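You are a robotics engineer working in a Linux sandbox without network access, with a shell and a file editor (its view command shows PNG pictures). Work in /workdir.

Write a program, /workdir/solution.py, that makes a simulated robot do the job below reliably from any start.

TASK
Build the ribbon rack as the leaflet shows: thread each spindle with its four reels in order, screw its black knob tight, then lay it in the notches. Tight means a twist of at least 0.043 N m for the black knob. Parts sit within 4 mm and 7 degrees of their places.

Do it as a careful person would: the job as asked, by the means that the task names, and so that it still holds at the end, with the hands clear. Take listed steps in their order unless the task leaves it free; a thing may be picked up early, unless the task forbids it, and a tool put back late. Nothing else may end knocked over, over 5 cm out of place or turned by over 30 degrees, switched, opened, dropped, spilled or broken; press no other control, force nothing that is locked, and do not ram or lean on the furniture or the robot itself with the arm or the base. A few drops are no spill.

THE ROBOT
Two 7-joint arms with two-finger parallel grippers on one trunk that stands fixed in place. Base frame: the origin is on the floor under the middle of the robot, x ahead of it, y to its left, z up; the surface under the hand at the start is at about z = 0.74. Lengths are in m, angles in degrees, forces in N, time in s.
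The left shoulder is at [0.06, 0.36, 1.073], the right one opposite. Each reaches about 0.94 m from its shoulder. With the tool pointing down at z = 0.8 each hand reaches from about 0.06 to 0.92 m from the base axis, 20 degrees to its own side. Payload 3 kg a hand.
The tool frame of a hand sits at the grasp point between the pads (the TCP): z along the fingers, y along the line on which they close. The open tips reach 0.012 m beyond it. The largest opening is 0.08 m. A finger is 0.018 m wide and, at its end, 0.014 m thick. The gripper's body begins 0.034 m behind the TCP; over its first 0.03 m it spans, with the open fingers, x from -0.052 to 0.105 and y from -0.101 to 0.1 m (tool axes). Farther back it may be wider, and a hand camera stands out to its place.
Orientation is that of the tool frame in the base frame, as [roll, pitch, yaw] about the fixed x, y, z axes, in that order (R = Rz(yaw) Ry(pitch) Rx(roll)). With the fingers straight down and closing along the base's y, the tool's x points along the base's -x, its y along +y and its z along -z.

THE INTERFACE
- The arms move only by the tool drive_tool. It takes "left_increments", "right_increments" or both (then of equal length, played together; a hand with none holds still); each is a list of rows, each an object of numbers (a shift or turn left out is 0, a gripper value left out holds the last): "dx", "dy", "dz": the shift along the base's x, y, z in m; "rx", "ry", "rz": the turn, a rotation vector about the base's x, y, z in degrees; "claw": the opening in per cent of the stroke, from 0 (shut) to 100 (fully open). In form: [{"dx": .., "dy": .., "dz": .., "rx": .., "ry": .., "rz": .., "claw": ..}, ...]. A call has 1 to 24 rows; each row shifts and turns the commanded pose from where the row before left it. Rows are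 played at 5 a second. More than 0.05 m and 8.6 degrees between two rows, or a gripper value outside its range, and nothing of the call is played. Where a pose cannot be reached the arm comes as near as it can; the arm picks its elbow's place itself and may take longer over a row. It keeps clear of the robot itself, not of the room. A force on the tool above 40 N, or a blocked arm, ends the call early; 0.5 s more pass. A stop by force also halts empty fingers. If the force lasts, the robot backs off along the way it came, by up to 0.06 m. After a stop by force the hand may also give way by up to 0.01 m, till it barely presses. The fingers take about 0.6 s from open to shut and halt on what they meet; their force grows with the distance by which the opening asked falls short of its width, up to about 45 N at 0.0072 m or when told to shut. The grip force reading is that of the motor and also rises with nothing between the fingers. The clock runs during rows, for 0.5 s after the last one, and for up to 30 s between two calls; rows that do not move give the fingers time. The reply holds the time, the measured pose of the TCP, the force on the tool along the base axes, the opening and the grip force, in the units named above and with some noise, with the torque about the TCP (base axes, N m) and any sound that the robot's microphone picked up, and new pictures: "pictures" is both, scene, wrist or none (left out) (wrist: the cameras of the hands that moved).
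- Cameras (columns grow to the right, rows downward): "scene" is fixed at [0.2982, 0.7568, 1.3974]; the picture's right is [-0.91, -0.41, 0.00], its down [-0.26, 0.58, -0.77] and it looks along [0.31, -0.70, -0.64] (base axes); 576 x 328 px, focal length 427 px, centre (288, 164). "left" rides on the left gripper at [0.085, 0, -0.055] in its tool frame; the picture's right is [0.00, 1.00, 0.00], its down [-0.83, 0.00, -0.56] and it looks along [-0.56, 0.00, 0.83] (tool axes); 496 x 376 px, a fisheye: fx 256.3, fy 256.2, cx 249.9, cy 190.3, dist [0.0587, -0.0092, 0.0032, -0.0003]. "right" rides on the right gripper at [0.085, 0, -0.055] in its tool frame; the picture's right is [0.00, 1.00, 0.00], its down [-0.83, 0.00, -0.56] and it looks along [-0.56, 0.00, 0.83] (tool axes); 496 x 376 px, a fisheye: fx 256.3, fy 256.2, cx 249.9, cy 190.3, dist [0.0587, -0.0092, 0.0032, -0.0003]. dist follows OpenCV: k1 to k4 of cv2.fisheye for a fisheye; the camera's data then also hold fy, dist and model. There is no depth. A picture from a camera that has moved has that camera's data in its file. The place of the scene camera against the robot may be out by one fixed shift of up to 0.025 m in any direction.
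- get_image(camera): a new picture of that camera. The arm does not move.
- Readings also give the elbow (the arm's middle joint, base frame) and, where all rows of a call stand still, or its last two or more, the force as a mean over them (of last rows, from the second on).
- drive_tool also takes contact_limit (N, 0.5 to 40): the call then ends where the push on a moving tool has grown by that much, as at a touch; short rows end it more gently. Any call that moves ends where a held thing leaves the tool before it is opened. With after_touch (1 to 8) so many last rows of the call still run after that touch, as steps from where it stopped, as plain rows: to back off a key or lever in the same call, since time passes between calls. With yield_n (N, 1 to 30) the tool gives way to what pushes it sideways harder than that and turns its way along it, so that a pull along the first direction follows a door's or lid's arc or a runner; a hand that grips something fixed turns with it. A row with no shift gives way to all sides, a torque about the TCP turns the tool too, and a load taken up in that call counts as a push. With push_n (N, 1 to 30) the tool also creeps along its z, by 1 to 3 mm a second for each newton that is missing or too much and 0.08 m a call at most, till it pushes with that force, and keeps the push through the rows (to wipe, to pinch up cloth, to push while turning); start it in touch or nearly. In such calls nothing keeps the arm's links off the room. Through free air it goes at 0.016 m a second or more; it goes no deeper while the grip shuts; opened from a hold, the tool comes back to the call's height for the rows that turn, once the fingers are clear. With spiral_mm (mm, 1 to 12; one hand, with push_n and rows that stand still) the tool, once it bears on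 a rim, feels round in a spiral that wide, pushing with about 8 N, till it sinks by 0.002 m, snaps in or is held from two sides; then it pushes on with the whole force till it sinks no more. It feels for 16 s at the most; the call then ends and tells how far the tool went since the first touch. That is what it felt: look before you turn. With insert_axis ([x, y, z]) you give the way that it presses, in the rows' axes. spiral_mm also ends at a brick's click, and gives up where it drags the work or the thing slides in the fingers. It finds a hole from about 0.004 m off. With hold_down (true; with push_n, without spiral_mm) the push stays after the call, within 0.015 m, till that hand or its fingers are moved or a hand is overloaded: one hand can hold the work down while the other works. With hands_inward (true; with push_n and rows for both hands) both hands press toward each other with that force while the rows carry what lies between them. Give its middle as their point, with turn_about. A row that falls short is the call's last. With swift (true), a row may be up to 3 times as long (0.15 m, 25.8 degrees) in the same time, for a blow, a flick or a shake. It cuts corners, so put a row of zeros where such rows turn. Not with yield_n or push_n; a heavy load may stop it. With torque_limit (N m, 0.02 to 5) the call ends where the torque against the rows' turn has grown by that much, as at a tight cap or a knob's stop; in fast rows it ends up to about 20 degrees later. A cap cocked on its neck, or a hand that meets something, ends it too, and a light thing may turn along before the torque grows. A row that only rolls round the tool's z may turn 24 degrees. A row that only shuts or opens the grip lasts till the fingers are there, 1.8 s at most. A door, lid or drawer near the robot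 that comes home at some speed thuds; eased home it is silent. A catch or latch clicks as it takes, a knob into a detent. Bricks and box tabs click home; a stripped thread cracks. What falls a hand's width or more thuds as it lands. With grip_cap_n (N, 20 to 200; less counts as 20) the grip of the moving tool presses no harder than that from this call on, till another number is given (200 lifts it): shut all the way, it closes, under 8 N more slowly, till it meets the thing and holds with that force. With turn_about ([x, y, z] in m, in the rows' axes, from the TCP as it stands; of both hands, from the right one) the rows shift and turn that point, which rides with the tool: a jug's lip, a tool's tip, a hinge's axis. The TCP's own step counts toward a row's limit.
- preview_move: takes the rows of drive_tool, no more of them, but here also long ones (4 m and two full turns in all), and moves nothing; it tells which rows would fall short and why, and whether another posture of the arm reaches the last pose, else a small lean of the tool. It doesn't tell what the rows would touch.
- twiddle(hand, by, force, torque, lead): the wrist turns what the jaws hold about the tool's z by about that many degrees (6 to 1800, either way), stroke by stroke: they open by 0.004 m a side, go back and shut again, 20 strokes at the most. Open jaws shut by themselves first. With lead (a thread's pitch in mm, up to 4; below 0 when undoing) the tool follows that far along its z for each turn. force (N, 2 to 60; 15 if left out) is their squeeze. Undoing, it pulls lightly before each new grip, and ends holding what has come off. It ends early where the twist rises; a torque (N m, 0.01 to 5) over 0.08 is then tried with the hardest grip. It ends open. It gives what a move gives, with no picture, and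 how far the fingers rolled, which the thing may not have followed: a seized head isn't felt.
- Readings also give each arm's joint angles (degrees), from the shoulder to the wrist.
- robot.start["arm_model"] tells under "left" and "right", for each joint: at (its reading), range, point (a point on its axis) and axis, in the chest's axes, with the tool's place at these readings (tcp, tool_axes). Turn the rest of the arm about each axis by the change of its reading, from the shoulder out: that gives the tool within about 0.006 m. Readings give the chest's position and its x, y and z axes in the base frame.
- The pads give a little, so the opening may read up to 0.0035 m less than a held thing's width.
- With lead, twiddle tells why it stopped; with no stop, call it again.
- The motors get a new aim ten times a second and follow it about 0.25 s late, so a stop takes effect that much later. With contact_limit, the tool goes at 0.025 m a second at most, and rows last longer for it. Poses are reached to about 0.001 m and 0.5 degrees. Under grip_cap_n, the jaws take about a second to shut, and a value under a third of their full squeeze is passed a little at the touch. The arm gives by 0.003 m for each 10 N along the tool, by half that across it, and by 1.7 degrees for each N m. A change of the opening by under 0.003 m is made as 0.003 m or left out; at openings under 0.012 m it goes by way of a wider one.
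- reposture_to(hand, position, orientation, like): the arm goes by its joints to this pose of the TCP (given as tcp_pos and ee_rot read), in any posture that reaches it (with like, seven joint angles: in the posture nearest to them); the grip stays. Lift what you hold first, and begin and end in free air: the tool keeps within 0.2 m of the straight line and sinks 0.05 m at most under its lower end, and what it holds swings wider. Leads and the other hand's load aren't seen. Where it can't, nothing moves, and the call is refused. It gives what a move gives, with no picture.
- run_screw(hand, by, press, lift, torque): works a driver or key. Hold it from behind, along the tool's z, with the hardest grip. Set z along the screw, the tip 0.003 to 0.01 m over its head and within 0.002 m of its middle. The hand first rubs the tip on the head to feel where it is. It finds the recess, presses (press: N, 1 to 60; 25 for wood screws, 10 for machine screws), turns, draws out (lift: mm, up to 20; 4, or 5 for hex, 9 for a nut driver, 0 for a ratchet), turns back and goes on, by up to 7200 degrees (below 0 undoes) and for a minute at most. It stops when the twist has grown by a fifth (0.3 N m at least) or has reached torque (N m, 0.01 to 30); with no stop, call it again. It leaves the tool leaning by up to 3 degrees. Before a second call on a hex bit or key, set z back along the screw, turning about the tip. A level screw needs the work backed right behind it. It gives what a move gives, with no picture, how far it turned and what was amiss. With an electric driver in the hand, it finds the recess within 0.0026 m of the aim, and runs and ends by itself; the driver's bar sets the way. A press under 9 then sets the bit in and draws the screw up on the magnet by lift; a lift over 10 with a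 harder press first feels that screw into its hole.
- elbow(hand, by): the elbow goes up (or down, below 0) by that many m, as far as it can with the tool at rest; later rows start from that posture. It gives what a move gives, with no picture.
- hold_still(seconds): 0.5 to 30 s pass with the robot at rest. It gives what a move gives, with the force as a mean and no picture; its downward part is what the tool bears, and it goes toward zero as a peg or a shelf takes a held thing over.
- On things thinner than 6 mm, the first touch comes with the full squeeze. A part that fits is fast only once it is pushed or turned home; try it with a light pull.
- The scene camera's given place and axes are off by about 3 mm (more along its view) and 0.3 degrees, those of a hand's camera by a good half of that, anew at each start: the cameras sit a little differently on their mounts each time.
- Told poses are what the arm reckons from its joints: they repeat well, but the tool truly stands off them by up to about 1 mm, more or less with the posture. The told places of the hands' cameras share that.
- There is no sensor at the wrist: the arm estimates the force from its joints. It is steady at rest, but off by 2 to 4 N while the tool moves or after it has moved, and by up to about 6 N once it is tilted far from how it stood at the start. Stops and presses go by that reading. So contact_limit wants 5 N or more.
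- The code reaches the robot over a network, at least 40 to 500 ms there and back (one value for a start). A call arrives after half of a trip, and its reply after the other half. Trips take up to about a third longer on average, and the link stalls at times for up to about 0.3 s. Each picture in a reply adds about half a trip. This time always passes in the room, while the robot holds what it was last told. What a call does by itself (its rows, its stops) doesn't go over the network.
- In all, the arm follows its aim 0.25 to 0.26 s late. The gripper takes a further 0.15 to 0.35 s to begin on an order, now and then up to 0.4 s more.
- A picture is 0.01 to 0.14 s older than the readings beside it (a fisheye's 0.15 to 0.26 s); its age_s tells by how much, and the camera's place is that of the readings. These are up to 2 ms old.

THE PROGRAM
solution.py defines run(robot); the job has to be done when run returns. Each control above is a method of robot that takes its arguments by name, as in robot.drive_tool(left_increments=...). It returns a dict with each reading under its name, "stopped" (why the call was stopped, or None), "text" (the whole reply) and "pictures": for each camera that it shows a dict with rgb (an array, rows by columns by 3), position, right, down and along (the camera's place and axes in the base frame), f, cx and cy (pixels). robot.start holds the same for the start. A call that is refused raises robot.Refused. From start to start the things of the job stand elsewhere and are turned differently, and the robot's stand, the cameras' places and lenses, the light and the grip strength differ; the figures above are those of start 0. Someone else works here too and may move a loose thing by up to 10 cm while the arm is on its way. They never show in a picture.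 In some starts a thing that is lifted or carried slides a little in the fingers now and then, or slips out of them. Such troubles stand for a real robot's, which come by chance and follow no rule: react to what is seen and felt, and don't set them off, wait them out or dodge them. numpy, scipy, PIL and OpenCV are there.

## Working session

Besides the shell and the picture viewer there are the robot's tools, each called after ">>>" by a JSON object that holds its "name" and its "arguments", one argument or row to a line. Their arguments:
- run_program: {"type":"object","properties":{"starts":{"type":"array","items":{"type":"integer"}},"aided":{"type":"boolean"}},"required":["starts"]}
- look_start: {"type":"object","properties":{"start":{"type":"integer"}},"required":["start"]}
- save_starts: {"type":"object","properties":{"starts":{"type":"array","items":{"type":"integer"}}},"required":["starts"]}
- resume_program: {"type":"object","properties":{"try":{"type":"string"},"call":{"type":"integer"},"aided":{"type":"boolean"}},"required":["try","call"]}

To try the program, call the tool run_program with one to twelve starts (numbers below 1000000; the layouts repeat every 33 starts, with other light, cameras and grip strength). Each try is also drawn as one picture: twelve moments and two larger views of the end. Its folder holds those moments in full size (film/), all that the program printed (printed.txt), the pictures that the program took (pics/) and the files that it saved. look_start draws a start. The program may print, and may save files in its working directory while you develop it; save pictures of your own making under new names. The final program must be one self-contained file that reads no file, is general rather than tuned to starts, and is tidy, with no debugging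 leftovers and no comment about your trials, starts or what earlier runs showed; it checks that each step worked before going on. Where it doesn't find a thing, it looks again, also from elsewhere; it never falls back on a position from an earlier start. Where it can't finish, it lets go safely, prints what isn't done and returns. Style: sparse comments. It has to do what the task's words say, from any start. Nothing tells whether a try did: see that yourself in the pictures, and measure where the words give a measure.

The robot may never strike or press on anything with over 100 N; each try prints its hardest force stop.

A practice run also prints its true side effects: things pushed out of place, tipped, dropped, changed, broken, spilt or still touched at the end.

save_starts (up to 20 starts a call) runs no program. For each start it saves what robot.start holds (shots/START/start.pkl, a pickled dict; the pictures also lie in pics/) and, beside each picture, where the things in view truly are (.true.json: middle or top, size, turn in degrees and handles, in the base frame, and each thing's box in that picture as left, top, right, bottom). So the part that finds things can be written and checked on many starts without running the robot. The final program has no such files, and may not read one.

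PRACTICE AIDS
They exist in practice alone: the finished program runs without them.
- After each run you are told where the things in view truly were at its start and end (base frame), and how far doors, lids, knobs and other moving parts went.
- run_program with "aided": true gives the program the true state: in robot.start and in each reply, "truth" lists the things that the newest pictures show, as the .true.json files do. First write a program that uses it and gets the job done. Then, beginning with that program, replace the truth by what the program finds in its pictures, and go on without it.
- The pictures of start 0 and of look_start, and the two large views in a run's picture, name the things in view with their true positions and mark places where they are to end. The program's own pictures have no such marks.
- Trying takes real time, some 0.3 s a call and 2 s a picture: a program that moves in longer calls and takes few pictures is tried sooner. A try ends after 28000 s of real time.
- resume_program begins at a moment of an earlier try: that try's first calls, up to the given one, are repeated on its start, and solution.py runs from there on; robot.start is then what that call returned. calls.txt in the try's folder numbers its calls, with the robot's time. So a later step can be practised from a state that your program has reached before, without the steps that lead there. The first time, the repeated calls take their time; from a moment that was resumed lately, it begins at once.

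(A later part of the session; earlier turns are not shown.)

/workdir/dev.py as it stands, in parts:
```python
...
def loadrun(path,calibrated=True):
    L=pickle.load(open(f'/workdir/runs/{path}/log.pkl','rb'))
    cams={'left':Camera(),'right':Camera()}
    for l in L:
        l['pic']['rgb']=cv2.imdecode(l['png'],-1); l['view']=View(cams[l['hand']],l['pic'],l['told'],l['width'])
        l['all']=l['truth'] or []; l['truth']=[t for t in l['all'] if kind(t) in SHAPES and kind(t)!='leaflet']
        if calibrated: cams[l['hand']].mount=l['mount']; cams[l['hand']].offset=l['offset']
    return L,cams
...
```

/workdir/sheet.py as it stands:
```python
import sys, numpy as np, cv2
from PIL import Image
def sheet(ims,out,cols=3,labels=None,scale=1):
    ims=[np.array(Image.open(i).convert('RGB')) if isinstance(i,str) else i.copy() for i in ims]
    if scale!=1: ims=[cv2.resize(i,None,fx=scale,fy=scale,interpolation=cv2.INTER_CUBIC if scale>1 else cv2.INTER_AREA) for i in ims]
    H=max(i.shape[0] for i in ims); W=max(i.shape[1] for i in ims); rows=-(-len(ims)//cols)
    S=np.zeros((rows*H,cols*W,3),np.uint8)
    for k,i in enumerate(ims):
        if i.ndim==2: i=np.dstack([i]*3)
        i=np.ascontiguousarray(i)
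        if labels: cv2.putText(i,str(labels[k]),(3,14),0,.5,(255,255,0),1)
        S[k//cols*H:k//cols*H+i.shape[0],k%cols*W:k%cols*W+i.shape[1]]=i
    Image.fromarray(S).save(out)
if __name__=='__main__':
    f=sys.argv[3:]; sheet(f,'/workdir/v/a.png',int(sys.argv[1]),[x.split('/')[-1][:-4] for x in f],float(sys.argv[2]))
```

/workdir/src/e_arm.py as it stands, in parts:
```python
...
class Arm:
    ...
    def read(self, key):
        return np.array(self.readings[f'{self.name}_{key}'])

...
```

>>> {"name": "run_program", "arguments": {
  "starts": [7,10,14,15,16,17,18,19,20,21,22,24],
  "aided": true
}}

```text
start 7: the program ran to its end; ended at 1639 s after 850 calls; force stops 0; side effects: none; picture: runs/024_start7/film.png
truly, at the start (base frame, m): rack base middle [0.661, 0.198, 0.747], turned 70.0 degrees; notched cheek middle [0.686, 0.415, 0.783], turned -99.0 degrees; notched cheek middle [0.677, 0.362, 0.783], turned -99.0 degrees; wooden spindle middle [0.502, 0.125, 0.807], turned -26.0 degrees; red ribbon reel middle [0.742, -0.026, 0.752], turned 171.0 degrees; orange ribbon reel middle [0.626, -0.054, 0.752], turned -137.0 degrees; yellow ribbon reel middle [0.642, 0.035, 0.752], turned 130.0 degrees; green ribbon reel middle [0.822, 0.055, 0.752], turned 158.0 degrees; wooden spindle middle [0.619, 0.54, 0.807], turned -62.0 degrees; teal ribbon reel middle [0.737, -0.125, 0.752], turned 15.0 degrees; blue ribbon reel middle [0.519, 0.371, 0.752], turned -105.0 degrees; purple ribbon reel middle [0.514, -0.159, 0.752], turned -36.0 degrees; pink ribbon reel middle [0.547, 0.025, 0.752], turned 174.0 degrees; black knob middle [0.519, 0.251, 0.755], turned -30.0 degrees; black knob middle [0.552, 0.531, 0.755], turned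 94.0 degrees; cheek block middle [0.681, 0.389, 0.748], turned -99.0 degrees
truly, at the end (base frame, m): rack base middle [0.661, 0.198, 0.747], turned 70.0 degrees; notched cheek middle [0.64, 0.143, 0.781], turned -110.0 degrees; notched cheek middle [0.681, 0.254, 0.781], turned -110.0 degrees; wooden spindle middle [0.689, 0.175, 0.796], turned -21.0 degrees; red ribbon reel middle [0.68, 0.152, 0.795], turned -20.0 degrees; orange ribbon reel middle [0.689, 0.176, 0.795], turned -20.0 degrees; yellow ribbon reel middle [0.698, 0.199, 0.795], turned -18.0 degrees; green ribbon reel middle [0.706, 0.222, 0.795], turned 159.0 degrees; wooden spindle middle [0.625, 0.2, 0.796], turned -20.0 degrees; teal ribbon reel middle [0.616, 0.176, 0.795], turned 160.0 degrees; blue ribbon reel middle [0.624, 0.199, 0.795], turned 157.0 degrees; purple ribbon reel middle [0.633, 0.222, 0.795], turned -20.0 degrees; pink ribbon reel middle [0.642, 0.246, 0.795], turned -20.0 degrees; black knob middle [0.716, 0.248, 0.796], turned 160.0 degrees; black knob middle [0.651, 0.272, 0.796], turned 160.0 degrees; cheek block middle [0.681, 0.388, 0.748], turned -100.0 degrees

start 10: the program ran to its end; ended at 1445 s after 917 calls; force stops 0; side effects: none; picture: runs/024_start10/film.png
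truly, at the start (base frame, m): rack base middle [0.675, 0.191, 0.747], turned -85.0 degrees; notched cheek middle [0.761, 0.415, 0.783], turned -117.0 degrees; notched cheek middle [0.737, 0.367, 0.783], turned -117.0 degrees; wooden spindle middle [0.834, 0.102, 0.807], turned 32.0 degrees; red ribbon reel middle [0.626, -0.093, 0.752], turned 140.0 degrees; orange ribbon reel middle [0.528, -0.056, 0.752], turned 18.0 degrees; yellow ribbon reel middle [0.758, -0.124, 0.752], turned -156.0 degrees; green ribbon reel middle [0.535, 0.13, 0.752], turned -156.0 degrees; wooden spindle middle [0.518, 0.246, 0.807], turned 2.0 degrees; teal ribbon reel middle [0.813, -0.019, 0.752], turned 8.0 degrees; blue ribbon reel middle [0.585, -0.221, 0.752], turned 31.0 degrees; purple ribbon reel middle [0.727, 0.011, 0.752], turned -112.0 degrees; pink ribbon reel middle [0.623, 0.05, 0.752], turned -69.0 degrees; black knob middle [0.578, 0.429, 0.755], turned 12.0 degrees; black knob middle [0.637, 0.379, 0.755], turned 135.0 degrees; cheek block middle [0.749, 0.391, 0.748], turned -117.0 degrees
truly, at the end (base frame, m): rack base middle [0.675, 0.191, 0.747], turned -85.0 degrees; notched cheek middle [0.67, 0.25, 0.781], turned -85.0 degrees; notched cheek middle [0.68, 0.132, 0.781], turned -85.0 degrees; wooden spindle middle [0.64, 0.201, 0.796], turned 5.0 degrees; red ribbon reel middle [0.638, 0.225, 0.795], turned 5.0 degrees; orange ribbon reel middle [0.64, 0.2, 0.795], turned 5.0 degrees; yellow ribbon reel middle [0.642, 0.176, 0.795], turned -175.0 degrees; green ribbon reel middle [0.644, 0.151, 0.795], turned -175.0 degrees; wooden spindle middle [0.707, 0.206, 0.796], turned 5.0 degrees; teal ribbon reel middle [0.705, 0.231, 0.795], turned 5.0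 degrees; blue ribbon reel middle [0.707, 0.207, 0.795], turned 5.0 degrees; purple ribbon reel middle [0.709, 0.182, 0.795], turned -175.0 degrees; pink ribbon reel middle [0.711, 0.157, 0.795], turned 5.0 degrees; black knob middle [0.646, 0.124, 0.796], turned 4.0 degrees; black knob middle [0.714, 0.129, 0.796], turned -175.0 degrees; cheek block middle [0.749, 0.392, 0.748], turned -117.0 degrees

start 14: the program ran to its end; ended at 1169 s after 623 calls; force stops 0; side effects: none; picture: runs/024_start14/film.png
truly, at the start (base frame, m): rack base middle [0.662, 0.21, 0.747], turned -80.0 degrees; notched cheek middle [0.749, 0.454, 0.783], turned -85.0 degrees; notched cheek middle [0.754, 0.4, 0.783], turned -85.0 degrees; wooden spindle middle [0.798, 0.241, 0.807], turned 33.0 degrees; red ribbon reel middle [0.632, -0.049, 0.752], turned 164.0 degrees; orange ribbon reel middle [0.715, -0.036, 0.752], turned -20.0 degrees; yellow ribbon reel middle [0.731, -0.168, 0.752], turned -84.0 degrees; green ribbon reel middle [0.567, 0.032, 0.752], turned -129.0 degrees; wooden spindle middle [0.55, 0.438, 0.807], turned 163.0 degrees; teal ribbon reel middle [0.522, -0.137, 0.752], turned 149.0 degrees; blue ribbon reel middle [0.507, 0.261, 0.752], turned -46.0 degrees; purple ribbon reel middle [0.633, -0.138, 0.752], turned 104.0 degrees; pink ribbon reel middle [0.518, 0.169, 0.752], turned -162.0 degrees; black knob middle [0.546, -0.04, 0.755], turned -93.0 degrees; black knob middle [0.648, 0.387, 0.755], turned 175.0 degrees; cheek block middle [0.752, 0.427, 0.748], turned -85.0 degrees
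truly, at the end (base frame, m): rack base middle [0.662, 0.21, 0.747], turned -80.0 degrees; notched cheek middle [0.673, 0.152, 0.781], turned -80.0 degrees; notched cheek middle [0.651, 0.268, 0.781], turned -80.0 degrees; wooden spindle middle [0.661, 0.03, 0.807], turned 8.0 degrees; red ribbon reel middle [0.661, 0.03, 0.781], turned -128.0 degrees; orange ribbon reel middle [0.662, 0.03, 0.805], turned 67.0 degrees; yellow ribbon reel middle [0.661, 0.03, 0.829], turned -47.0 degrees; green ribbon reel middle [0.661, 0.03, 0.853], turned -101.0 degrees; wooden spindle middle [0.55, 0.438, 0.807], turned 163.0 degrees; teal ribbon reel middle [0.522, -0.137, 0.752], turned 149.0 degrees; blue ribbon reel middle [0.507, 0.261, 0.752], turned -46.0 degrees; purple ribbon reel middle [0.633, -0.138, 0.752], turned 104.0 degrees; pink ribbon reel middle [0.518, 0.169, 0.752], turned -162.0 degrees; black knob middle [0.639, 0.084, 0.755], turned -67.0 degrees; black knob middle [0.648, 0.387, 0.755], turned 175.0 degrees; cheek block middle [0.751, 0.427, 0.748], turned -85.0 degrees

start 15: the program ran to its end; ended at 1486 s after 887 calls; force stops 0; side effects: none; picture: runs/024_start15/film.png
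truly, at the start (base frame, m): rack base middle [0.67, 0.065, 0.747], turned -95.0 degrees; notched cheek middle [0.75, 0.263, 0.783], turned -91.0 degrees; notched cheek middle [0.748, 0.209, 0.783], turned -91.0 degrees; wooden spindle middle [0.623, 0.2, 0.807], turned -93.0 degrees; red ribbon reel middle [0.54, -0.182, 0.752], turned 85.0 degrees; orange ribbon reel middle [0.565, -0.295, 0.752], turned -104.0 degrees; yellow ribbon reel middle [0.688, -0.25, 0.752], turned 96.0 degrees; green ribbon reel middle [0.776, -0.123, 0.752], turned -9.0 degrees; wooden spindle middle [0.822, 0.102, 0.807], turned -125.0 degrees; teal ribbon reel middle [0.808, -0.245, 0.752], turned 111.0 degrees; blue ribbon reel middle [0.525, 0.108, 0.752], turned 75.0 degrees; purple ribbon reel middle [0.522, -0.085, 0.752], turned 70.0 degrees; pink ribbon reel middle [0.647, -0.116, 0.752], turned -93.0 degrees; black knob middle [0.532, 0.184, 0.755], turned -15.0 degrees; black knob middle [0.665, 0.342, 0.755], turned -95.0 degrees; cheek block middle [0.749, 0.236, 0.748], turned -91.0 degrees
truly, at the end (base frame, m): rack base middle [0.67, 0.065, 0.747], turned -95.0 degrees; notched cheek middle [0.664, 0.006, 0.781], turned -95.0 degrees; notched cheek middle [0.675, 0.124, 0.781], turned -95.0 degrees; wooden spindle middle [0.705, 0.074, 0.796], turned 175.0 degrees; red ribbon reel middle [0.639, 0.103, 0.795], turned -5.0 degrees; orange ribbon reel middle [0.637, 0.079, 0.795], turned 174.0 degrees; yellow ribbon reel middle [0.634, 0.054, 0.795], turned -5.0 degrees; green ribbon reel middle [0.632, 0.03, 0.795], turned -5.0 degrees; wooden spindle middle [0.637, 0.079, 0.796], turned 175.0 degrees; teal ribbon reel middle [0.707, 0.099, 0.795], turned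 175.0 degrees; blue ribbon reel middle [0.705, 0.075, 0.795], turned 174.0 degrees; purple ribbon reel middle [0.702, 0.05, 0.795], turned -6.0 degrees; pink ribbon reel middle [0.7, 0.025, 0.795], turned 175.0 degrees; black knob middle [0.697, -0.003, 0.796], turned -5.0 degrees; black knob middle [0.629, 0.003, 0.796], turned -5.0 degrees

start 16: the program ran to its end; ended at 1288 s after 671 calls; force stops 0; side effects: none; picture: runs/024_start16/film.png
truly, at the start (base frame, m): rack base middle [0.689, 0.118, 0.747], turned -69.0 degrees; notched cheek middle [0.838, 0.337, 0.783], turned -100.0 degrees; notched cheek middle [0.829, 0.284, 0.783], turned -100.0 degrees; wooden spindle middle [0.595, 0.27, 0.807], turned 10.0 degrees; red ribbon reel middle [0.741, -0.304, 0.752], turned -142.0 degrees; orange ribbon reel middle [0.591, -0.126, 0.752], turned 29.0 degrees; yellow ribbon reel middle [0.533, 0.027, 0.752], turned 92.0 degrees; green ribbon reel middle [0.849, 0.025, 0.752], turned 89.0 degrees; wooden spindle middle [0.535, 0.15, 0.807], turned -158.0 degrees; teal ribbon reel middle [0.68, -0.158, 0.752], turned 168.0 degrees; blue ribbon reel middle [0.716, -0.063, 0.752], turned -57.0 degrees; purple ribbon reel middle [0.847, -0.127, 0.752], turned -85.0 degrees; pink ribbon reel middle [0.568, -0.256, 0.752], turned -93.0 degrees; black knob middle [0.567, 0.351, 0.755], turned -106.0 degrees; black knob middle [0.661, 0.33, 0.755], turned 106.0 degrees; cheek block middle [0.833, 0.31, 0.748], turned -100.0 degrees
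truly, at the end (base frame, m): rack base middle [0.692, 0.119, 0.747], turned -69.0 degrees; notched cheek middle [0.671, 0.174, 0.781], turned 111.0 degrees; notched cheek middle [0.712, 0.063, 0.781], turned 111.0 degrees; wooden spindle middle [0.719, 0.143, 0.796], turned 21.0 degrees; red ribbon reel middle [0.647, 0.142, 0.795], turned -159.0 degrees; orange ribbon reel middle [0.655, 0.119, 0.795], turned -159.0 degrees; yellow ribbon reel middle [0.665, 0.094, 0.795], turned 21.0 degrees; green ribbon reel middle [0.673, 0.072, 0.795], turned -159.0 degrees; wooden spindle middle [0.656, 0.118, 0.796], turned -159.0 degrees; teal ribbon reel middle [0.71, 0.166, 0.795], turned 21.0 degrees; blue ribbon reel middle [0.719, 0.141, 0.795], turned -159.0 degrees; purple ribbon reel middle [0.728, 0.119, 0.795], turned -160.0 degrees; pink ribbon reel middle [0.737, 0.096, 0.795], turned -159.0 degrees; black knob middle [0.683, 0.046, 0.796], turned 21.0 degrees; black knob middle [0.746, 0.07, 0.796], turned -159.0 degrees

start 17: the program ran to its end; ended at 1303 s after 657 calls; force stops 0; side effects: none; picture: runs/024_start17/film.png
truly, at the start (base frame, m): rack base middle [0.657, 0.024, 0.747], turned -90.0 degrees; notched cheek middle [0.691, 0.217, 0.783], turned -98.0 degrees; notched cheek middle [0.683, 0.164, 0.783], turned -98.0 degrees; wooden spindle middle [0.531, 0.146, 0.807], turned -172.0 degrees; red ribbon reel middle [0.519, -0.06, 0.752], turned 77.0 degrees; orange ribbon reel middle [0.712, -0.44, 0.752], turned -176.0 degrees; yellow ribbon reel middle [0.627, -0.278, 0.752], turned 5.0 degrees; green ribbon reel middle [0.603, -0.448, 0.752], turned -138.0 degrees; wooden spindle middle [0.507, 0.226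, 0.807], turned 145.0 degrees; teal ribbon reel middle [0.844, -0.359, 0.752], turned -15.0 degrees; blue ribbon reel middle [0.71, -0.243, 0.752], turned 164.0 degrees; purple ribbon reel middle [0.587, -0.158, 0.752], turned 70.0 degrees; pink ribbon reel middle [0.843, 0.038, 0.752], turned 19.0 degrees; black knob middle [0.513, 0.023, 0.755], turned 101.0 degrees; black knob middle [0.588, 0.22, 0.755], turned 173.0 degrees; cheek block middle [0.687, 0.191, 0.748], turned -98.0 degrees
truly, at the end (base frame, m): rack base middle [0.657, 0.023, 0.747], turned -90.0 degrees; notched cheek middle [0.656, -0.036, 0.781], turned -91.0 degrees; notched cheek middle [0.656, 0.082, 0.781], turned -90.0 degrees; wooden spindle middle [0.622, 0.037, 0.796], turned -179.0 degrees; red ribbon reel middle [0.622, 0.062, 0.795], turned 180.0 degrees; orange ribbon reel middle [0.622, 0.036, 0.795], turned 180.0 degrees; yellow ribbon reel middle [0.622, 0.011, 0.795], turned 180.0 degrees; green ribbon reel middle [0.622, -0.013, 0.795], turned 180.0 degrees; wooden spindle middle [0.691, 0.036, 0.796], turned 180.0 degrees; teal ribbon reel middle [0.691, 0.062, 0.795], turned 0.0 degrees; blue ribbon reel middle [0.691, 0.035, 0.795], turned 180.0 degrees; purple ribbon reel middle [0.691, 0.011, 0.795], turned 0.0 degrees; pink ribbon reel middle [0.69, -0.013, 0.795], turned 180.0 degrees; black knob middle [0.622, -0.04, 0.796], turned 180.0 degrees; black knob middle [0.69, -0.041, 0.796], turned 180.0 degrees

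start 18: the program ran to its end; ended at 1404 s after 731 calls; force stops 0; side effects: none; picture: runs/024_start18/film.png
truly, at the start (base frame, m): rack base middle [0.736, -0.004, 0.747], turned -83.0 degrees; notched cheek middle [0.691, 0.194, 0.783], turned -104.0 degrees; notched cheek middle [0.678, 0.142, 0.783], turned -104.0 degrees; wooden spindle middle [0.683, -0.151, 0.807], turned 43.0 degrees; red ribbon reel middle [0.531, -0.203, 0.752], turned -28.0 degrees; orange ribbon reel middle [0.648, -0.231, 0.752], turned -177.0 degrees; yellow ribbon reel middle [0.762, -0.38, 0.752], turned 69.0 degrees; green ribbon reel middle [0.554, -0.309, 0.752], turned 142.0 degrees; wooden spindle middle [0.567, 0.247, 0.807], turned -37.0 degrees; teal ribbon reel middle [0.526, -0.032, 0.752], turned 31.0 degrees; blue ribbon reel middle [0.504, -0.11, 0.752], turned -86.0 degrees; purple ribbon reel middle [0.74, -0.24, 0.752], turned -11.0 degrees; pink ribbon reel middle [0.564, 0.067, 0.752], turned 65.0 degrees; black knob middle [0.669, 0.403, 0.755], turned 166.0 degrees; black knob middle [0.582, 0.385, 0.755], turned 107.0 degrees; cheek block middle [0.684, 0.168, 0.748], turned -104.0 degrees
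truly, at the end (base frame, m): rack base middle [0.736, -0.004, 0.747], turned -83.0 degrees; notched cheek middle [0.728, 0.055, 0.781], turned -83.0 degrees; notched cheek middle [0.743, -0.063, 0.781], turned -82.0 degrees; wooden spindle middle [0.7, 0.004, 0.796], turned 7.0 degrees; red ribbon reel middle [0.697, 0.03, 0.795], turned -171.0 degrees; orange ribbon reel middle [0.7, 0.003, 0.795], turned -173.0 degrees; yellow ribbon reel middle [0.704, -0.021, 0.795], turned 8.0 degrees; green ribbon reel middle [0.707, -0.045, 0.795], turned 11.0 degrees; wooden spindle middle [0.768, 0.013, 0.796], turned -173.0 degrees; teal ribbon reel middle [0.765, 0.038, 0.795], turned 7.0 degrees; blue ribbon reel middle [0.768, 0.014, 0.795], turned -173.0 degrees; purple ribbon reel middle [0.771, -0.012, 0.795], turned -173.0 degrees; pink ribbon reel middle [0.774, -0.036, 0.795], turned 7.0 degrees; black knob middle [0.71, -0.072, 0.796], turned -173.0 degrees; black knob middle [0.778, -0.064, 0.796], turned -172.0 degrees

start 19: the program ran to its end; ended at 1014 s after 649 calls; force stops 0; side effects: none; picture: runs/024_start19/film.png
truly, at the start (base frame, m): rack base middle [0.773, 0.073, 0.747], turned 11.0 degrees; notched cheek middle [0.729, 0.357, 0.783], turned -95.0 degrees; notched cheek middle [0.724, 0.303, 0.783], turned -95.0 degrees; wooden spindle middle [0.573, 0.005, 0.807], turned -41.0 degrees; red ribbon reel middle [0.681, -0.08, 0.752], turned 138.0 degrees; orange ribbon reel middle [0.832, -0.279, 0.752], turned -178.0 degrees; yellow ribbon reel middle [0.865, -0.072, 0.752], turned 87.0 degrees; green ribbon reel middle [0.589, 0.128, 0.752], turned 12.0 degrees; wooden spindle middle [0.682, 0.215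, 0.807], turned 178.0 degrees; teal ribbon reel middle [0.612, -0.277, 0.752], turned 4.0 degrees; blue ribbon reel middle [0.584, -0.075, 0.752], turned -65.0 degrees; purple ribbon reel middle [0.724, -0.229, 0.752], turned -14.0 degrees; pink ribbon reel middle [0.863, -0.165, 0.752], turned 96.0 degrees; black knob middle [0.58, 0.067, 0.755], turned 92.0 degrees; black knob middle [0.558, 0.23, 0.755], turned 132.0 degrees; cheek block middle [0.727, 0.33, 0.748], turned -95.0 degrees
truly, at the end (base frame, m): rack base middle [0.773, 0.074, 0.747], turned 11.0 degrees; notched cheek middle [0.831, 0.086, 0.781], turned -169.0 degrees; notched cheek middle [0.715, 0.063, 0.781], turned -169.0 degrees; wooden spindle middle [0.766, 0.038, 0.796], turned -79.0 degrees; red ribbon reel middle [0.741, 0.033, 0.795], turned -79.0 degrees; orange ribbon reel middle [0.767, 0.038, 0.795], turned -80.0 degrees; yellow ribbon reel middle [0.791, 0.043, 0.795], turned 100.0 degrees; green ribbon reel middle [0.815, 0.048, 0.795], turned -79.0 degrees; wooden spindle middle [0.753, 0.105, 0.796], turned -79.0 degrees; teal ribbon reel middle [0.728, 0.1, 0.795], turned 101.0 degrees; blue ribbon reel middle [0.755, 0.105, 0.795], turned 101.0 degrees; purple ribbon reel middle [0.778, 0.11, 0.795], turned 101.0 degrees; pink ribbon reel middle [0.802, 0.114, 0.795], turned -79.0 degrees; black knob middle [0.829, 0.119, 0.796], turned -79.0 degrees; black knob middle [0.842, 0.053, 0.796], turned -79.0 degrees

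start 20: the program ran to its end; ended at 1645 s after 842 calls; force stops 0; side effects: none; picture: runs/024_start20/film.png
truly, at the start (base frame, m): rack base middle [0.68, 0.19, 0.747], turned -90.0 degrees; notched cheek middle [0.749, 0.427, 0.783], turned -51.0 degrees; notched cheek middle [0.783, 0.385, 0.783], turned -51.0 degrees; wooden spindle middle [0.653, 0.33, 0.807], turned 110.0 degrees; red ribbon reel middle [0.536, -0.022, 0.752], turned -82.0 degrees; orange ribbon reel middle [0.745, -0.22, 0.752], turned -71.0 degrees; yellow ribbon reel middle [0.523, 0.188, 0.752], turned -130.0 degrees; green ribbon reel middle [0.835, 0.066, 0.752], turned 106.0 degrees; wooden spindle middle [0.564, 0.488, 0.807], turned 160.0 degrees; teal ribbon reel middle [0.819, 0.196, 0.752], turned 95.0 degrees; blue ribbon reel middle [0.829, -0.043, 0.752], turned 80.0 degrees; purple ribbon reel middle [0.636, -0.099, 0.752], turned 16.0 degrees; pink ribbon reel middle [0.637, -0.006, 0.752], turned -29.0 degrees; black knob middle [0.6, 0.412, 0.755], turned -134.0 degrees; black knob middle [0.549, 0.346, 0.755], turned 73.0 degrees; cheek block middle [0.766, 0.406, 0.748], turned -51.0 degrees
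truly, at the end (base frame, m): rack base middle [0.68, 0.19, 0.747], turned -90.0 degrees; notched cheek middle [0.681, 0.131, 0.781], turned -90.0 degrees; notched cheek middle [0.68, 0.249, 0.781], turned -90.0 degrees; wooden spindle middle [0.647, 0.202, 0.796], turned 0.0 degrees; red ribbon reel middle [0.647, 0.228, 0.795], turned 180.0 degrees; orange ribbon reel middle [0.647, 0.204, 0.795], turned 180.0 degrees; yellow ribbon reel middle [0.647, 0.177, 0.795], turned 180.0 degrees; green ribbon reel middle [0.646, 0.152, 0.795], turned 0.0 degrees; wooden spindle middle [0.714, 0.202, 0.796], turned -180.0 degrees; teal ribbon reel middle [0.714, 0.227, 0.795], turned 0.0 degrees; blue ribbon reel middle [0.714, 0.201, 0.795], turned -180.0 degrees; purple ribbon reel middle [0.714, 0.177, 0.795], turned 0.0 degrees; pink ribbon reel middle [0.714, 0.153, 0.795], turned 0.0 degrees; black knob middle [0.714, 0.125, 0.796], turned 0.0 degrees; black knob middle [0.647, 0.125, 0.796], turned 180.0 degrees; cheek block middle [0.766, 0.406, 0.748], turned -51.0 degrees

start 21: the program ran to its end; ended at 1316 s after 777 calls; force stops 0; side effects: none; picture: runs/024_start21/film.png
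truly, at the start (base frame, m): rack base middle [0.687, 0.11, 0.747], turned -91.0 degrees; notched cheek middle [0.787, 0.319, 0.783], turned -82.0 degrees; notched cheek middle [0.795, 0.265, 0.783], turned -82.0 degrees; wooden spindle middle [0.563, 0.365, 0.807], turned 55.0 degrees; red ribbon reel middle [0.623, -0.074, 0.752], turned -140.0 degrees; orange ribbon reel middle [0.726, -0.229, 0.752], turned 180.0 degrees; yellow ribbon reel middle [0.685, -0.341, 0.752], turned 38.0 degrees; green ribbon reel middle [0.786, -0.157, 0.752], turned 176.0 degrees; wooden spindle middle [0.552, 0.269, 0.807], turned -111.0 degrees; teal ribbon reel middle [0.537, 0.014, 0.752], turned 42.0 degrees; blue ribbon reel middle [0.569, -0.205, 0.752], turned 95.0 degrees; purple ribbon reel middle [0.827, 0.099, 0.752], turned -35.0 degrees; pink ribbon reel middle [0.798, -0.059, 0.752], turned 71.0 degrees; black knob middle [0.652, 0.295, 0.755], turned 5.0 degrees; black knob middle [0.566, 0.186, 0.755], turned 12.0 degrees; cheek block middle [0.791, 0.292, 0.748], turned -82.0 degrees
truly, at the end (base frame, m): rack base middle [0.688, 0.109, 0.747], turned -91.0 degrees; notched cheek middle [0.69, 0.167, 0.781], turned -91.0 degrees; notched cheek middle [0.688, 0.05, 0.781], turned -91.0 degrees; wooden spindle middle [0.563, 0.365, 0.807], turned 55.0 degrees; red ribbon reel middle [0.529, 0.735, 0.765], turned 60.0 degrees; orange ribbon reel middle [0.55, 0.724, 0.764], turned 60.0 degrees; yellow ribbon reel middle [0.572, 0.71, 0.765], turned -121.0 degrees; green ribbon reel middle [0.593, 0.699, 0.764], turned 59.0 degrees; wooden spindle middle [0.55, 0.723, 0.764], turned 60.0 degrees; teal ribbon reel middle [0.537, 0.014, 0.752], turned 42.0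 degrees; blue ribbon reel middle [0.569, -0.205, 0.752], turned 95.0 degrees; purple ribbon reel middle [0.827, 0.099, 0.752], turned -35.0 degrees; pink ribbon reel middle [0.798, -0.059, 0.752], turned 71.0 degrees; black knob middle [0.617, 0.685, 0.764], turned 60.0 degrees; black knob middle [0.566, 0.186, 0.755], turned 12.0 degrees

start 22: the program ran to its end; ended at 1231 s after 679 calls; force stops 0; side effects: none; picture: runs/024_start22/film.png
truly, at the start (base frame, m): rack base middle [0.68, -0.01, 0.747], turned -90.0 degrees; notched cheek middle [0.66, 0.196, 0.783], turned -106.0 degrees; notched cheek middle [0.646, 0.144, 0.783], turned -106.0 degrees; wooden spindle middle [0.721, 0.341, 0.807], turned -14.0 degrees; red ribbon reel middle [0.543, -0.001, 0.752], turned -103.0 degrees; orange ribbon reel middle [0.7, -0.443, 0.752], turned -68.0 degrees; yellow ribbon reel middle [0.626, -0.206, 0.752], turned 74.0 degrees; green ribbon reel middle [0.848, 0.025, 0.752], turned -45.0 degrees; wooden spindle middle [0.642, 0.322, 0.807], turned -86.0 degrees; teal ribbon reel middle [0.812, -0.204, 0.752], turned 89.0 degrees; blue ribbon reel middle [0.53, -0.34, 0.752], turned -158.0 degrees; purple ribbon reel middle [0.531, -0.209, 0.752], turned 37.0 degrees; pink ribbon reel middle [0.629, -0.336, 0.752], turned 17.0 degrees; black knob middle [0.546, 0.146, 0.755], turned 20.0 degrees; black knob middle [0.525, 0.212, 0.755], turned 0.0 degrees; cheek block middle [0.653, 0.17, 0.748], turned -106.0 degrees
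truly, at the end (base frame, m): rack base middle [0.68, -0.01, 0.747], turned -90.0 degrees; notched cheek middle [0.679, -0.069, 0.781], turned -90.0 degrees; notched cheek middle [0.68, 0.049, 0.781], turned 90.0 degrees; wooden spindle middle [0.713, 0.003, 0.796], turned -180.0 degrees; red ribbon reel middle [0.645, 0.029, 0.795], turned 180.0 degrees; orange ribbon reel middle [0.645, 0.005, 0.795], turned 180.0 degrees; yellow ribbon reel middle [0.645, -0.022, 0.795], turned 0.0 degrees; green ribbon reel middle [0.645, -0.046, 0.795], turned 0.0 degrees; wooden spindle middle [0.645, 0.003, 0.796], turned -180.0 degrees; teal ribbon reel middle [0.713, 0.029, 0.795], turned 0.0 degrees; blue ribbon reel middle [0.713, 0.003, 0.795], turned 180.0 degrees; purple ribbon reel middle [0.713, -0.022, 0.795], turned 0.0 degrees; pink ribbon reel middle [0.713, -0.046, 0.795], turned 0.0 degrees; black knob middle [0.713, -0.074, 0.796], turned 0.0 degrees; black knob middle [0.645, -0.074, 0.796], turned 0.0 degrees

start 24: the program ran to its end; ended at 1140 s after 699 calls; force stops 0; side effects: none; picture: runs/024_start24/film.png
truly, at the start (base frame, m): rack base middle [0.641, -0.014, 0.747], turned 176.0 degrees; notched cheek middle [0.776, 0.196, 0.783], turned -103.0 degrees; notched cheek middle [0.764, 0.143, 0.783], turned -103.0 degrees; wooden spindle middle [0.666, 0.254, 0.807], turned -165.0 degrees; red ribbon reel middle [0.66, -0.304, 0.752], turned -127.0 degrees; orange ribbon reel middle [0.717, -0.39, 0.752], turned 16.0 degrees; yellow ribbon reel middle [0.797, 0.032, 0.752], turned 165.0 degrees; green ribbon reel middle [0.711, -0.176, 0.752], turned -62.0 degrees; wooden spindle middle [0.61, 0.112, 0.807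], turned -13.0 degrees; teal ribbon reel middle [0.51, -0.266, 0.752], turned 81.0 degrees; blue ribbon reel middle [0.533, -0.455, 0.752], turned -148.0 degrees; purple ribbon reel middle [0.569, -0.176, 0.752], turned -54.0 degrees; pink ribbon reel middle [0.812, -0.255, 0.752], turned -55.0 degrees; black knob middle [0.509, 0.02, 0.755], turned 133.0 degrees; black knob middle [0.568, 0.21, 0.755], turned -8.0 degrees; cheek block middle [0.77, 0.169, 0.748], turned -103.0 degrees
truly, at the end (base frame, m): rack base middle [0.641, -0.014, 0.747], turned 176.0 degrees; notched cheek middle [0.7, -0.018, 0.781], turned 176.0 degrees; notched cheek middle [0.582, -0.01, 0.781], turned 176.0 degrees; wooden spindle middle [0.651, -0.048, 0.796], turned 86.0 degrees; red ribbon reel middle [0.681, 0.017, 0.795], turned -94.0 degrees; orange ribbon reel middle [0.654, 0.019, 0.795], turned 86.0 degrees; yellow ribbon reel middle [0.63, 0.021, 0.795], turned -94.0 degrees; green ribbon reel middle [0.606, 0.023, 0.795], turned 86.0 degrees; wooden spindle middle [0.655, 0.019, 0.796], turned 86.0 degrees; teal ribbon reel middle [0.676, -0.05, 0.795], turned 86.0 degrees; blue ribbon reel middle [0.649, -0.048, 0.795], turned -94.0 degrees; purple ribbon reel middle [0.625, -0.046, 0.795], turned -94.0 degrees; pink ribbon reel middle [0.601, -0.045, 0.795], turned -94.0 degrees; black knob middle [0.574, -0.043, 0.796], turned -94.0 degrees; black knob middle [0.578, 0.025, 0.796], turned 86.0 degrees
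```

```bash
cd /workdir; python3 rep.py 024 | grep -v "^cpu"
```

```text
== 024_start7
  turns [285. 283. 285. 284. 285. 135.   0.]
[360] elbow [ 31.3 12. -66.2] -> [-27.8 2.2 -5.3] stopped-big
[426] drive_tool travel/move/drive ['stopped in row 5 (right hand): the held thing left the tool; the commanded pose is now the measured one']
Trouble: the teal reel slipped out.
[489] #84 t928 search teal lost False [ 0.7362 -0.1236 0.74 ] tilt 0 err [0.2 0.4 0. ]
[526] drive_tool travel/move/drive ['stopped in row 12 (left hand): the held thing left the tool; the commanded pose is now the measured one']
Trouble: the blue reel slipped out.
[587] #105 t1112 search blue lost False [0.5698 0.2245 0.7491] tilt 20 err [-0. 0.2 0.4]
  turns [282. 279. 281. 277. 280. 146.   8.]
The rack is built.
  end cheekx2 [0.5 0.9 0. ] spindlex2 [1.6 0.5 0.5] reelx8 [ 2.6  1.1 -0.5] knobx2 [0.6 0.7 0.5]
== 024_start10
Trouble: the right arm fell short.
  turns [284. 283. 284. 284. 283. 140.   0.   0.]
[458] #79 t716 lower spindle at [0.6344 0.2674 0.7932] dz -2.3 F [-0.4 -0.7 0.2] err [-0.4 -0.4 -2.4]
  turns [282. 283. 282. 284. 285. 134.   0.   0.]
#121 grasp spindle q 0.82 moved [ 1.8 -0.4 -0.4] [0.1 0.4 0. ] err [-1.4 -2.7 -1.5]
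Trouble: the back spindle is not in its place.
[812] #138 t1262 search spindle lost True [0.7023 0.2726 0.8018] tilt 90 err [68.2 4.9 5.7]
[812] #138 t1262 search spindle lost True [0.7023 0.2726 0.8018] tilt 90 err [68.2 4.9 5.7]
Trouble: the back spindle is not to be found.
[880] #152 t1380 search spindle lost False [0.4493 0.6454 0.7651] tilt 90 err [-0.8 0.2 1.1]
The rack is built.
  end cheekx2 [-0.2  0.2  0. ] spindlex2 [-1.  -0.8  0.5] reelx8 [-1.2 -1.1 -0.5] knobx2 [-1.3 -0.7  0.5]
== 024_start14
[242] drive_tool let_go/jaws/drive ['heard: thud']
Trouble: the front knob is not in its place.
[305] #64 t520 search knob lost False [0.639 0.0835 0.771 ] tilt 180 err [-0. -0.5 0.5]
Trouble: no way to move the front knob to a free place.
Trouble: no way to move the front knob to a free place.
Trouble: no way to move the front knob to a free place.
Trouble: no way to move the front knob to a free place.
Trouble: no way to move the front knob to a free place.
Trouble: no way to move the front knob to a free place.
Not done: the front knob is not on the front spindle; the front spindle is not on the base; the teal reel is not on the back spindle; the blue reel is not on the back spi
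  end cheekx2 [-0.   0.8  0. ] spindlex2 [-232.   -36.7   11.5] reelx8 [ 353.4 -232.1   57.5] knobx2 [-242.2  -17.1  -40.5]
== 024_start15
  turns [284. 282. 285. 285. 285. 124.   6.]
[358] elbow [ 32.2 12.1 -67.2] -> [-23.6 2. -9.7] stopped-big
#74 g/pick blue q 0.00 n 166 moved [0. 0. 0.] err [18.4 89.7 0. ]
Trouble: the blue reel is not where it was.
[501] #88 t820 search blue lost False [0.5075 0.018 0.74 ] tilt 0 err [0.5 0. 0. ]
  turns [283. 284. 283. 285. 284. 132.   0.]
[719] drive_tool travel/move/drive ['heard: thud', 'stopped in row 5 (left hand): the held thing left the tool; the commanded pose is now the measured one']
Trouble: the back spindle slipped out.
[780] #134 t1293 search spindle lost False [0.8128 0.133 0.7651] tilt 90 err [ 0. -0.2 1.1]
Trouble: the fingers met something beside the back spindle.
#152 g/lower base q 0.45 n 406 moved [0.2 1. 0. ] err [-0.1 0. 0. ]
The rack is built.
  end cheekx2 [ 0.3 -0.8  0. ] spindlex2 [ 0.9 -0.1  0.5] reelx8 [ 2.2 -0.9 -0.5] knobx2 [-0.2 -1.4  0.5]
== 024_start16
  turns [284. 285. 285. 285. 284. 128.   0.  -1.]
  turns [284. 284. 284. 284. 284. 131.   0.]
The rack is built.
  end cheekx2 [ 0.4 -1.4  0. ] spindlex2 [-0.7 -0.2  0.5] reelx8 [ 1.7 -0.9 -0.5] knobx2 [-0.6 -1.1  0.5]
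== 024_start17
  turns [284. 284. 283. 285. 283. 132.  -1.]
  turns [285. 284. 286. 283. 285. 129.   0.   0.]
The rack is built.
  end cheekx2 [-0. -1.  0.] spindlex2 [-2.  -1.   0.5] reelx8 [-3.  -1.  -0.5] knobx2 [-2.5 -1.   0.5]
== 024_start18
  turns [285. 284. 285. 283. 283. 140.  -1.]
[343] elbow [ 31.9 12.6 -66.9] -> [-28.2 2.4 -5. ] stopped-big
#79 g/pick purple q 0.00 n 164 moved [0. 0. 0.] err [ 23.7 -90.7 0. ]
Trouble: the purple reel is not where it was.
[504] #93 t936 search purple lost False [ 0.7155 -0.1507 0.74 ] tilt 0 err [-0.5 -0.7 0. ]
  turns [285. 285. 284. 284. 285. 140.   4.]
#121 grasp spindle q 0.63 moved [1.1 0.3 5.5] [ 0. -2.2 0.1] err [ 0.8 -1.6 -0.8]
The rack is built.
  end cheekx2 [-0.5 -0.8  0. ] spindlex2 [-1.  -0.8  0.5] reelx8 [-2.5 -0.9 -0.5] knobx2 [-1.2  0.4  0.5]
== 024_start19
[99] #20 t154 lower cheek at [0.8315 0.0841 0.7436] dz -2.4 F [-1.7 -4.8 1.7] err [ 0.4 -1.8 -2.4]
  turns [285. 284. 284. 284. 284. 132.  -1.]
  turns [285. 282. 285. 282. 284. 128.   4.   2.]
The rack is built.
  end cheekx2 [0.2 0.7 0. ] spindlex2 [-1.7  0.2  0.5] reelx8 [-3.2  0.5 -0.5] knobx2 [-1.9 -0.5  0.5]
== 024_start20
[135] drive_tool travel/move/drive ['stopped in row 4 (left hand): the held thing left the tool; the commanded pose is now the measured one']
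Trouble: the red reel slipped out.
[197] #41 t367 search red lost False [ 0.5376 -0.0228 0.74 ] tilt 0 err [0.6 0.2 0. ]
[275] drive_tool travel/move/drive ['heard: thud', 'stopped in row 10 (left hand): the held thing left the tool; the commanded pose is now the measured one']
Trouble: the green reel slipped out.
[336] #72 t625 search green lost False [0.8135 0.0581 0.74 ] tilt 0 err [0.5 0.1 0. ]
  turns [284. 285. 284. 285. 285. 126.   4.]
#95 grasp spindle q 0.65 moved [2. 0.4 6.2] [ 0. -1.9 0.2] err [ 1. -0.6 0. ]
#108 grasp blue q 0.39 moved [ 1.8 -0. -1.2] [-0. 0.1 0. ] err [-1.4 -0.4 0.2]
  turns [285. 285. 284. 285. 283. 128.   2.   0.]
The rack is built.
  end cheekx2 [0. 1. 0.] spindlex2 [-0.   1.   0.5] reelx8 [-2.   1.  -0.5] knobx2 [-0.5  1.   0.5]
== 024_start21
  turns [284. 282. 283. 283. 285. 275.  94.   6.]
[371] elbow [ 29.8 11.3 -64.8] -> [-27.9 2. -5.6] stopped-big
#65 grasp spindle q 0.63 moved [2.1 1.5 5.3] [ 0. -2.1 0.4] err [ 0.4 -0.7 -0.6]
Trouble: the front spindle is not in its place.
[464] #80 t692 search spindle lost True [0.6549 0.1886 0.7942] tilt 90 err [ 90.3 -243.3 -12.6]
[464] #80 t692 search spindle lost True [0.6549 0.1886 0.7942] tilt 90 err [ 90.3 -243.3 -12.6]
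Trouble: the front spindle is not to be found.
[465] drive_tool draw_back/jaws/drive ['heard: thud, thud']
[528] #94 t813 search spindle lost True [0.6549 0.1886 0.7942] tilt 90 err [ 90.3 -243.3 -12.6]
[528] #94 t813 search spindle lost True [0.6549 0.1886 0.7942] tilt 90 err [ 90.3 -243.3 -12.6]
Trouble: the front spindle is not to be found.
[591] #108 t931 search spindle lost True [0.6549 0.1886 0.7942] tilt 90 err [ 90.3 -243.3 -12.6]
[591] #108 t931 search spindle lost True [0.6549 0.1886 0.7942] tilt 90 err [ 90.3 -243.3 -12.6]
Trouble: the front spindle is not to be found.
[649] #122 t1044 search spindle lost True [0.6549 0.1886 0.7942] tilt 90 err [ 90.3 -243.3 -12.6]
[649] #122 t1044 search spindle lost True [0.6549 0.1886 0.7942] tilt 90 err [ 90.3 -243.3 -12.6]
Trouble: the front spindle is not to be found.
[711] #136 t1162 search spindle lost True [0.6549 0.1886 0.7942] tilt 90 err [ 90.3 -243.3 -12.6]
[711] #136 t1162 search spindle lost True [0.6549 0.1886 0.7942] tilt 90 err [ 90.3 -243.3 -12.6]
Trouble: the front spindle is not to be found.
[773] #150 t1279 search spindle lost True [0.6549 0.1886 0.7942] tilt 90 err [ 90.3 -243.3 -12.6]
[773] #150 t1279 search spindle lost True [0.6549 0.1886 0.7942] tilt 90 err [ 90.3 -243.3 -12.6]
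Trouble: the front spindle is not to be found.
Not done: the front spindle is not on the base; the teal reel is not on the back spindle; the blue reel is not on the back spindle; the purple reel is not on the back spi
  end cheekx2 [1. 1. 0.] spindlex2 [-599.5 -114.7  -31.5] reelx8 [-624.3 -183.3  -43.5] knobx2 [-640.2  -89.3  -40.5]
== 024_start22
  turns [284. 285. 284. 285. 285. 128.   0.]
  turns [284. 283. 284. 284. 284. 126.   3.]
The rack is built.
  end cheekx2 [ 0. -1.  0.] spindlex2 [-1.  -1.   0.5] reelx8 [-3.  -1.  -0.5] knobx2 [-1.5 -1.   0.5]
== 024_start24
[101] #20 t158 lower cheek at [ 0.5821 -0.0099 0.7442] dz -1.8 F [-0.4 1.1 -2.8] err [ 0.1 -1. -2.8]
  turns [285. 285. 284. 284. 284. 137.   6.   0.]
[559] elbow [-38. 24.8 60.2] -> [ 6.3 10.5 13.5] stopped-big
  turns [285. 283. 283. 285. 284. 125.   6.]
The rack is built.
  end cheekx2 [0.1 0.1 0. ] spindlex2 [-0.3 -0.8  0.5] reelx8 [-1.7 -1.  -0.5] knobx2 [-0.7 -0.5  0.5]
```

```bash
cd /workdir
c(){ grep -m1 -B$3 -A$4 "$2" runs/024_start$1/printed.txt | cut -c1-160; echo; }; c 10 "not in its place" 5 0; c 21 "not in its place" 5 0; c 14 "not in its place" 10 0; c 21 "seated knob" 7 3; c 15 "slipped out" 5 0; c 15 "met something" 2 0; c 10 "fell short" 4 1
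cat > /tmp/s.py <<'E'
exec(open('/workdir/dev.py').read())
ims=[];lab=[]
for path,n in [('024_start21',66),('024_start21',67),('024_start10',124),('024_start14',48),('024_start14',49),('024_start14',50)]:
    L,_=loadrun(path); l=L[n]; ims.append(l['pic']['rgb']); lab.append(f'{path[4:]} {n} {l["tag"][-16:]} w{l["width"]}')
sheet(ims,'/workdir/v/a.png',3,lab)
E
python3 /tmp/s.py
```

```text
[738] #122 t1154 hand_over done
    #123 grasp spindle q 0.68 moved [2.6 0.  3.6] [ 0.  -0.5 -0. ] err [-0.2 -0.6 -1.2]
    #123 g/lower base q 0.54 n 346 moved [0.5 0.2 0. ] err [-0.3  0.2 -0. ]
[747] #123 t1167 lower spindle at [0.7023 0.2726 0.8018] dz 0.3 F [ 2.3  0.  -0.5] err [ 0.2 -0.1 -1.3]
[751] #124 t1171 seated spindle False q 0.00 n 307
Trouble: the back spindle is not in its place.

    [387] elbow [-5.6 31.5 29.7] -> [-12.7  30.7  37.8] 
    #65 grasp spindle q 0.63 moved [2.1 1.5 5.3] [ 0.  -2.1  0.4] err [ 0.4 -0.7 -0.6]
    #65 g/lower base q 0.77 n 237 moved [-0.4 -0.7  0. ] err [-0.1  0.3  0. ]
[396] #65 t593 lower spindle at [0.6549 0.1886 0.7942] dz -1.3 F [ 2.4  0.9 -0.4] err [ 0.3 -0.3 -1.6]
[400] #66 t598 seated spindle False q 0.01 n 305
Trouble: the front spindle is not in its place.

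[218] #45 t369 seated green True q 0.89 n 150
    #46 g/pick knob q 0.82 n 85 moved [-0.5 -0.5  0. ] err [-1.1 -0.2  0.5]
[227] #47 t382 pick knob right lean 0 cost 0.0 w 0.0297
    #48 grasp knob q 0.93 moved [-1.5  0.2  1.4] [-0. -0. -0.] err [ 0.2  0.3 -1.6]
    #48 g/lower spindle q 0.80 n 240 moved [1.7 1.2 0. ] err [ 1.   1.3 -0. ]
[236] #48 t398 lower knob at [0.6627 0.0314 0.8723] dz -1.7 F [0.3 0.4 1.3] err [-0.2  0.3 -1.2]
    #49 put_knob spindle q 0.75 n 223 moved [-0.1 -0.   0. ] err [ 1.   1.3 -0. ]
    [241] stroke [8.2, 9.4, 2.9] knob [0.664, 0.031, 0.89] 124.0 spindle 8.0 j7 90.3
   [242] drive_tool let_go/jaws/drive ['heard: thud']
[245] #50 t413 seated knob False q 0.04 n 79
Trouble: the front knob is not in its place.

    #47 g/pick knob q 0.86 n 84 moved [0.6 0.4 0. ] err [0.5 0.2 0.5]
[235] #48 t310 pick knob left lean 0 cost 0.0 w 0.0291
    #49 grasp knob q 0.89 moved [-1.6 -0.3  1.2] [ 0.  -0.2 -0. ] err [-0.5  0.7 -1.4]
    #49 g/lower spindle q 0.78 n 237 moved [0.4 0.7 0. ] err [ 0.2  0.5 -0. ]
[242] #49 t320 lower knob at [ 0.6364 -0.1503  0.8728] dz -1.2 F [2.9 1.7 3.5] err [ 0.5  0.8 -0.7]
    #50 put_knob spindle q 0.76 n 218 moved [-0.1  0.4  0. ] err [ 0.1  0.9 -0. ]
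    [247] stroke [9.6, 8.9, 2.3] knob [0.636, -0.151, 0.889] -154.0 spindle -146.0 j7 -176.4
[251] #51 t332 seated knob True q 0.93 n 78
    [251] elbow [23.7 52.7 30.5] -> [32.9 48.3 14.6] 
    #52 g/knob_height spindle q 0.80 n 263 moved [ 0.8 -2.5  0. ] err [-0.2 -0.6 -0. ]
[258] #52 t345 knob_height 3.68 q 0.82 n 86

[701] #118 t1156 pick spindle right lean 0 cost 0.0 w 0.0296
    #119 grasp spindle q 0.77 moved [ 1.4 -0.1  0.2] [ 0.   0.5 -0. ] err [-0.2 -1.  -0.6]
    [704] elbow [ -0.3   5.6 -33.2] -> [-19.    1.9 -14.2] 
[718] #120 t1192 hand_over done
   [719] drive_tool travel/move/drive ['heard: thud', 'stopped in row 5 (left hand): the held thing left the tool; the commanded pose is now the measured one']
Trouble: the back spindle slipped out.

    [782] elbow [ -1.3   5.5 -32.2] -> [-19.6   2.6 -13.5] 
    #135 g/pick spindle q 0.70 n 461 moved [ 0.6 -0.1  0. ] err [ 0.2 -0.4  1.1]
Trouble: the fingers met something beside the back spindle.

    #38 g/lower spindle q 0.85 n 201 moved [-0.2 -0.9  0. ] err [-0.4 -0.5 -0. ]
[187] #38 t267 lower yellow at [ 0.6996 -0.061   0.8287] dz -0.3 F [-0.4 -1.2 -0.3] err [-1.4 -0.9  0.7]
[193] #40 t272 seated yellow True q 0.94 n 134
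    #41 g/pick green q 0.96 n 165 moved [-0.4  0.1  0. ] err [-0.6  0.1  0. ]
Trouble: the right arm fell short.
    [233] elbow [ 20.    8.3 -54.3] -> [-24.3   1.5  -9. ] 
```

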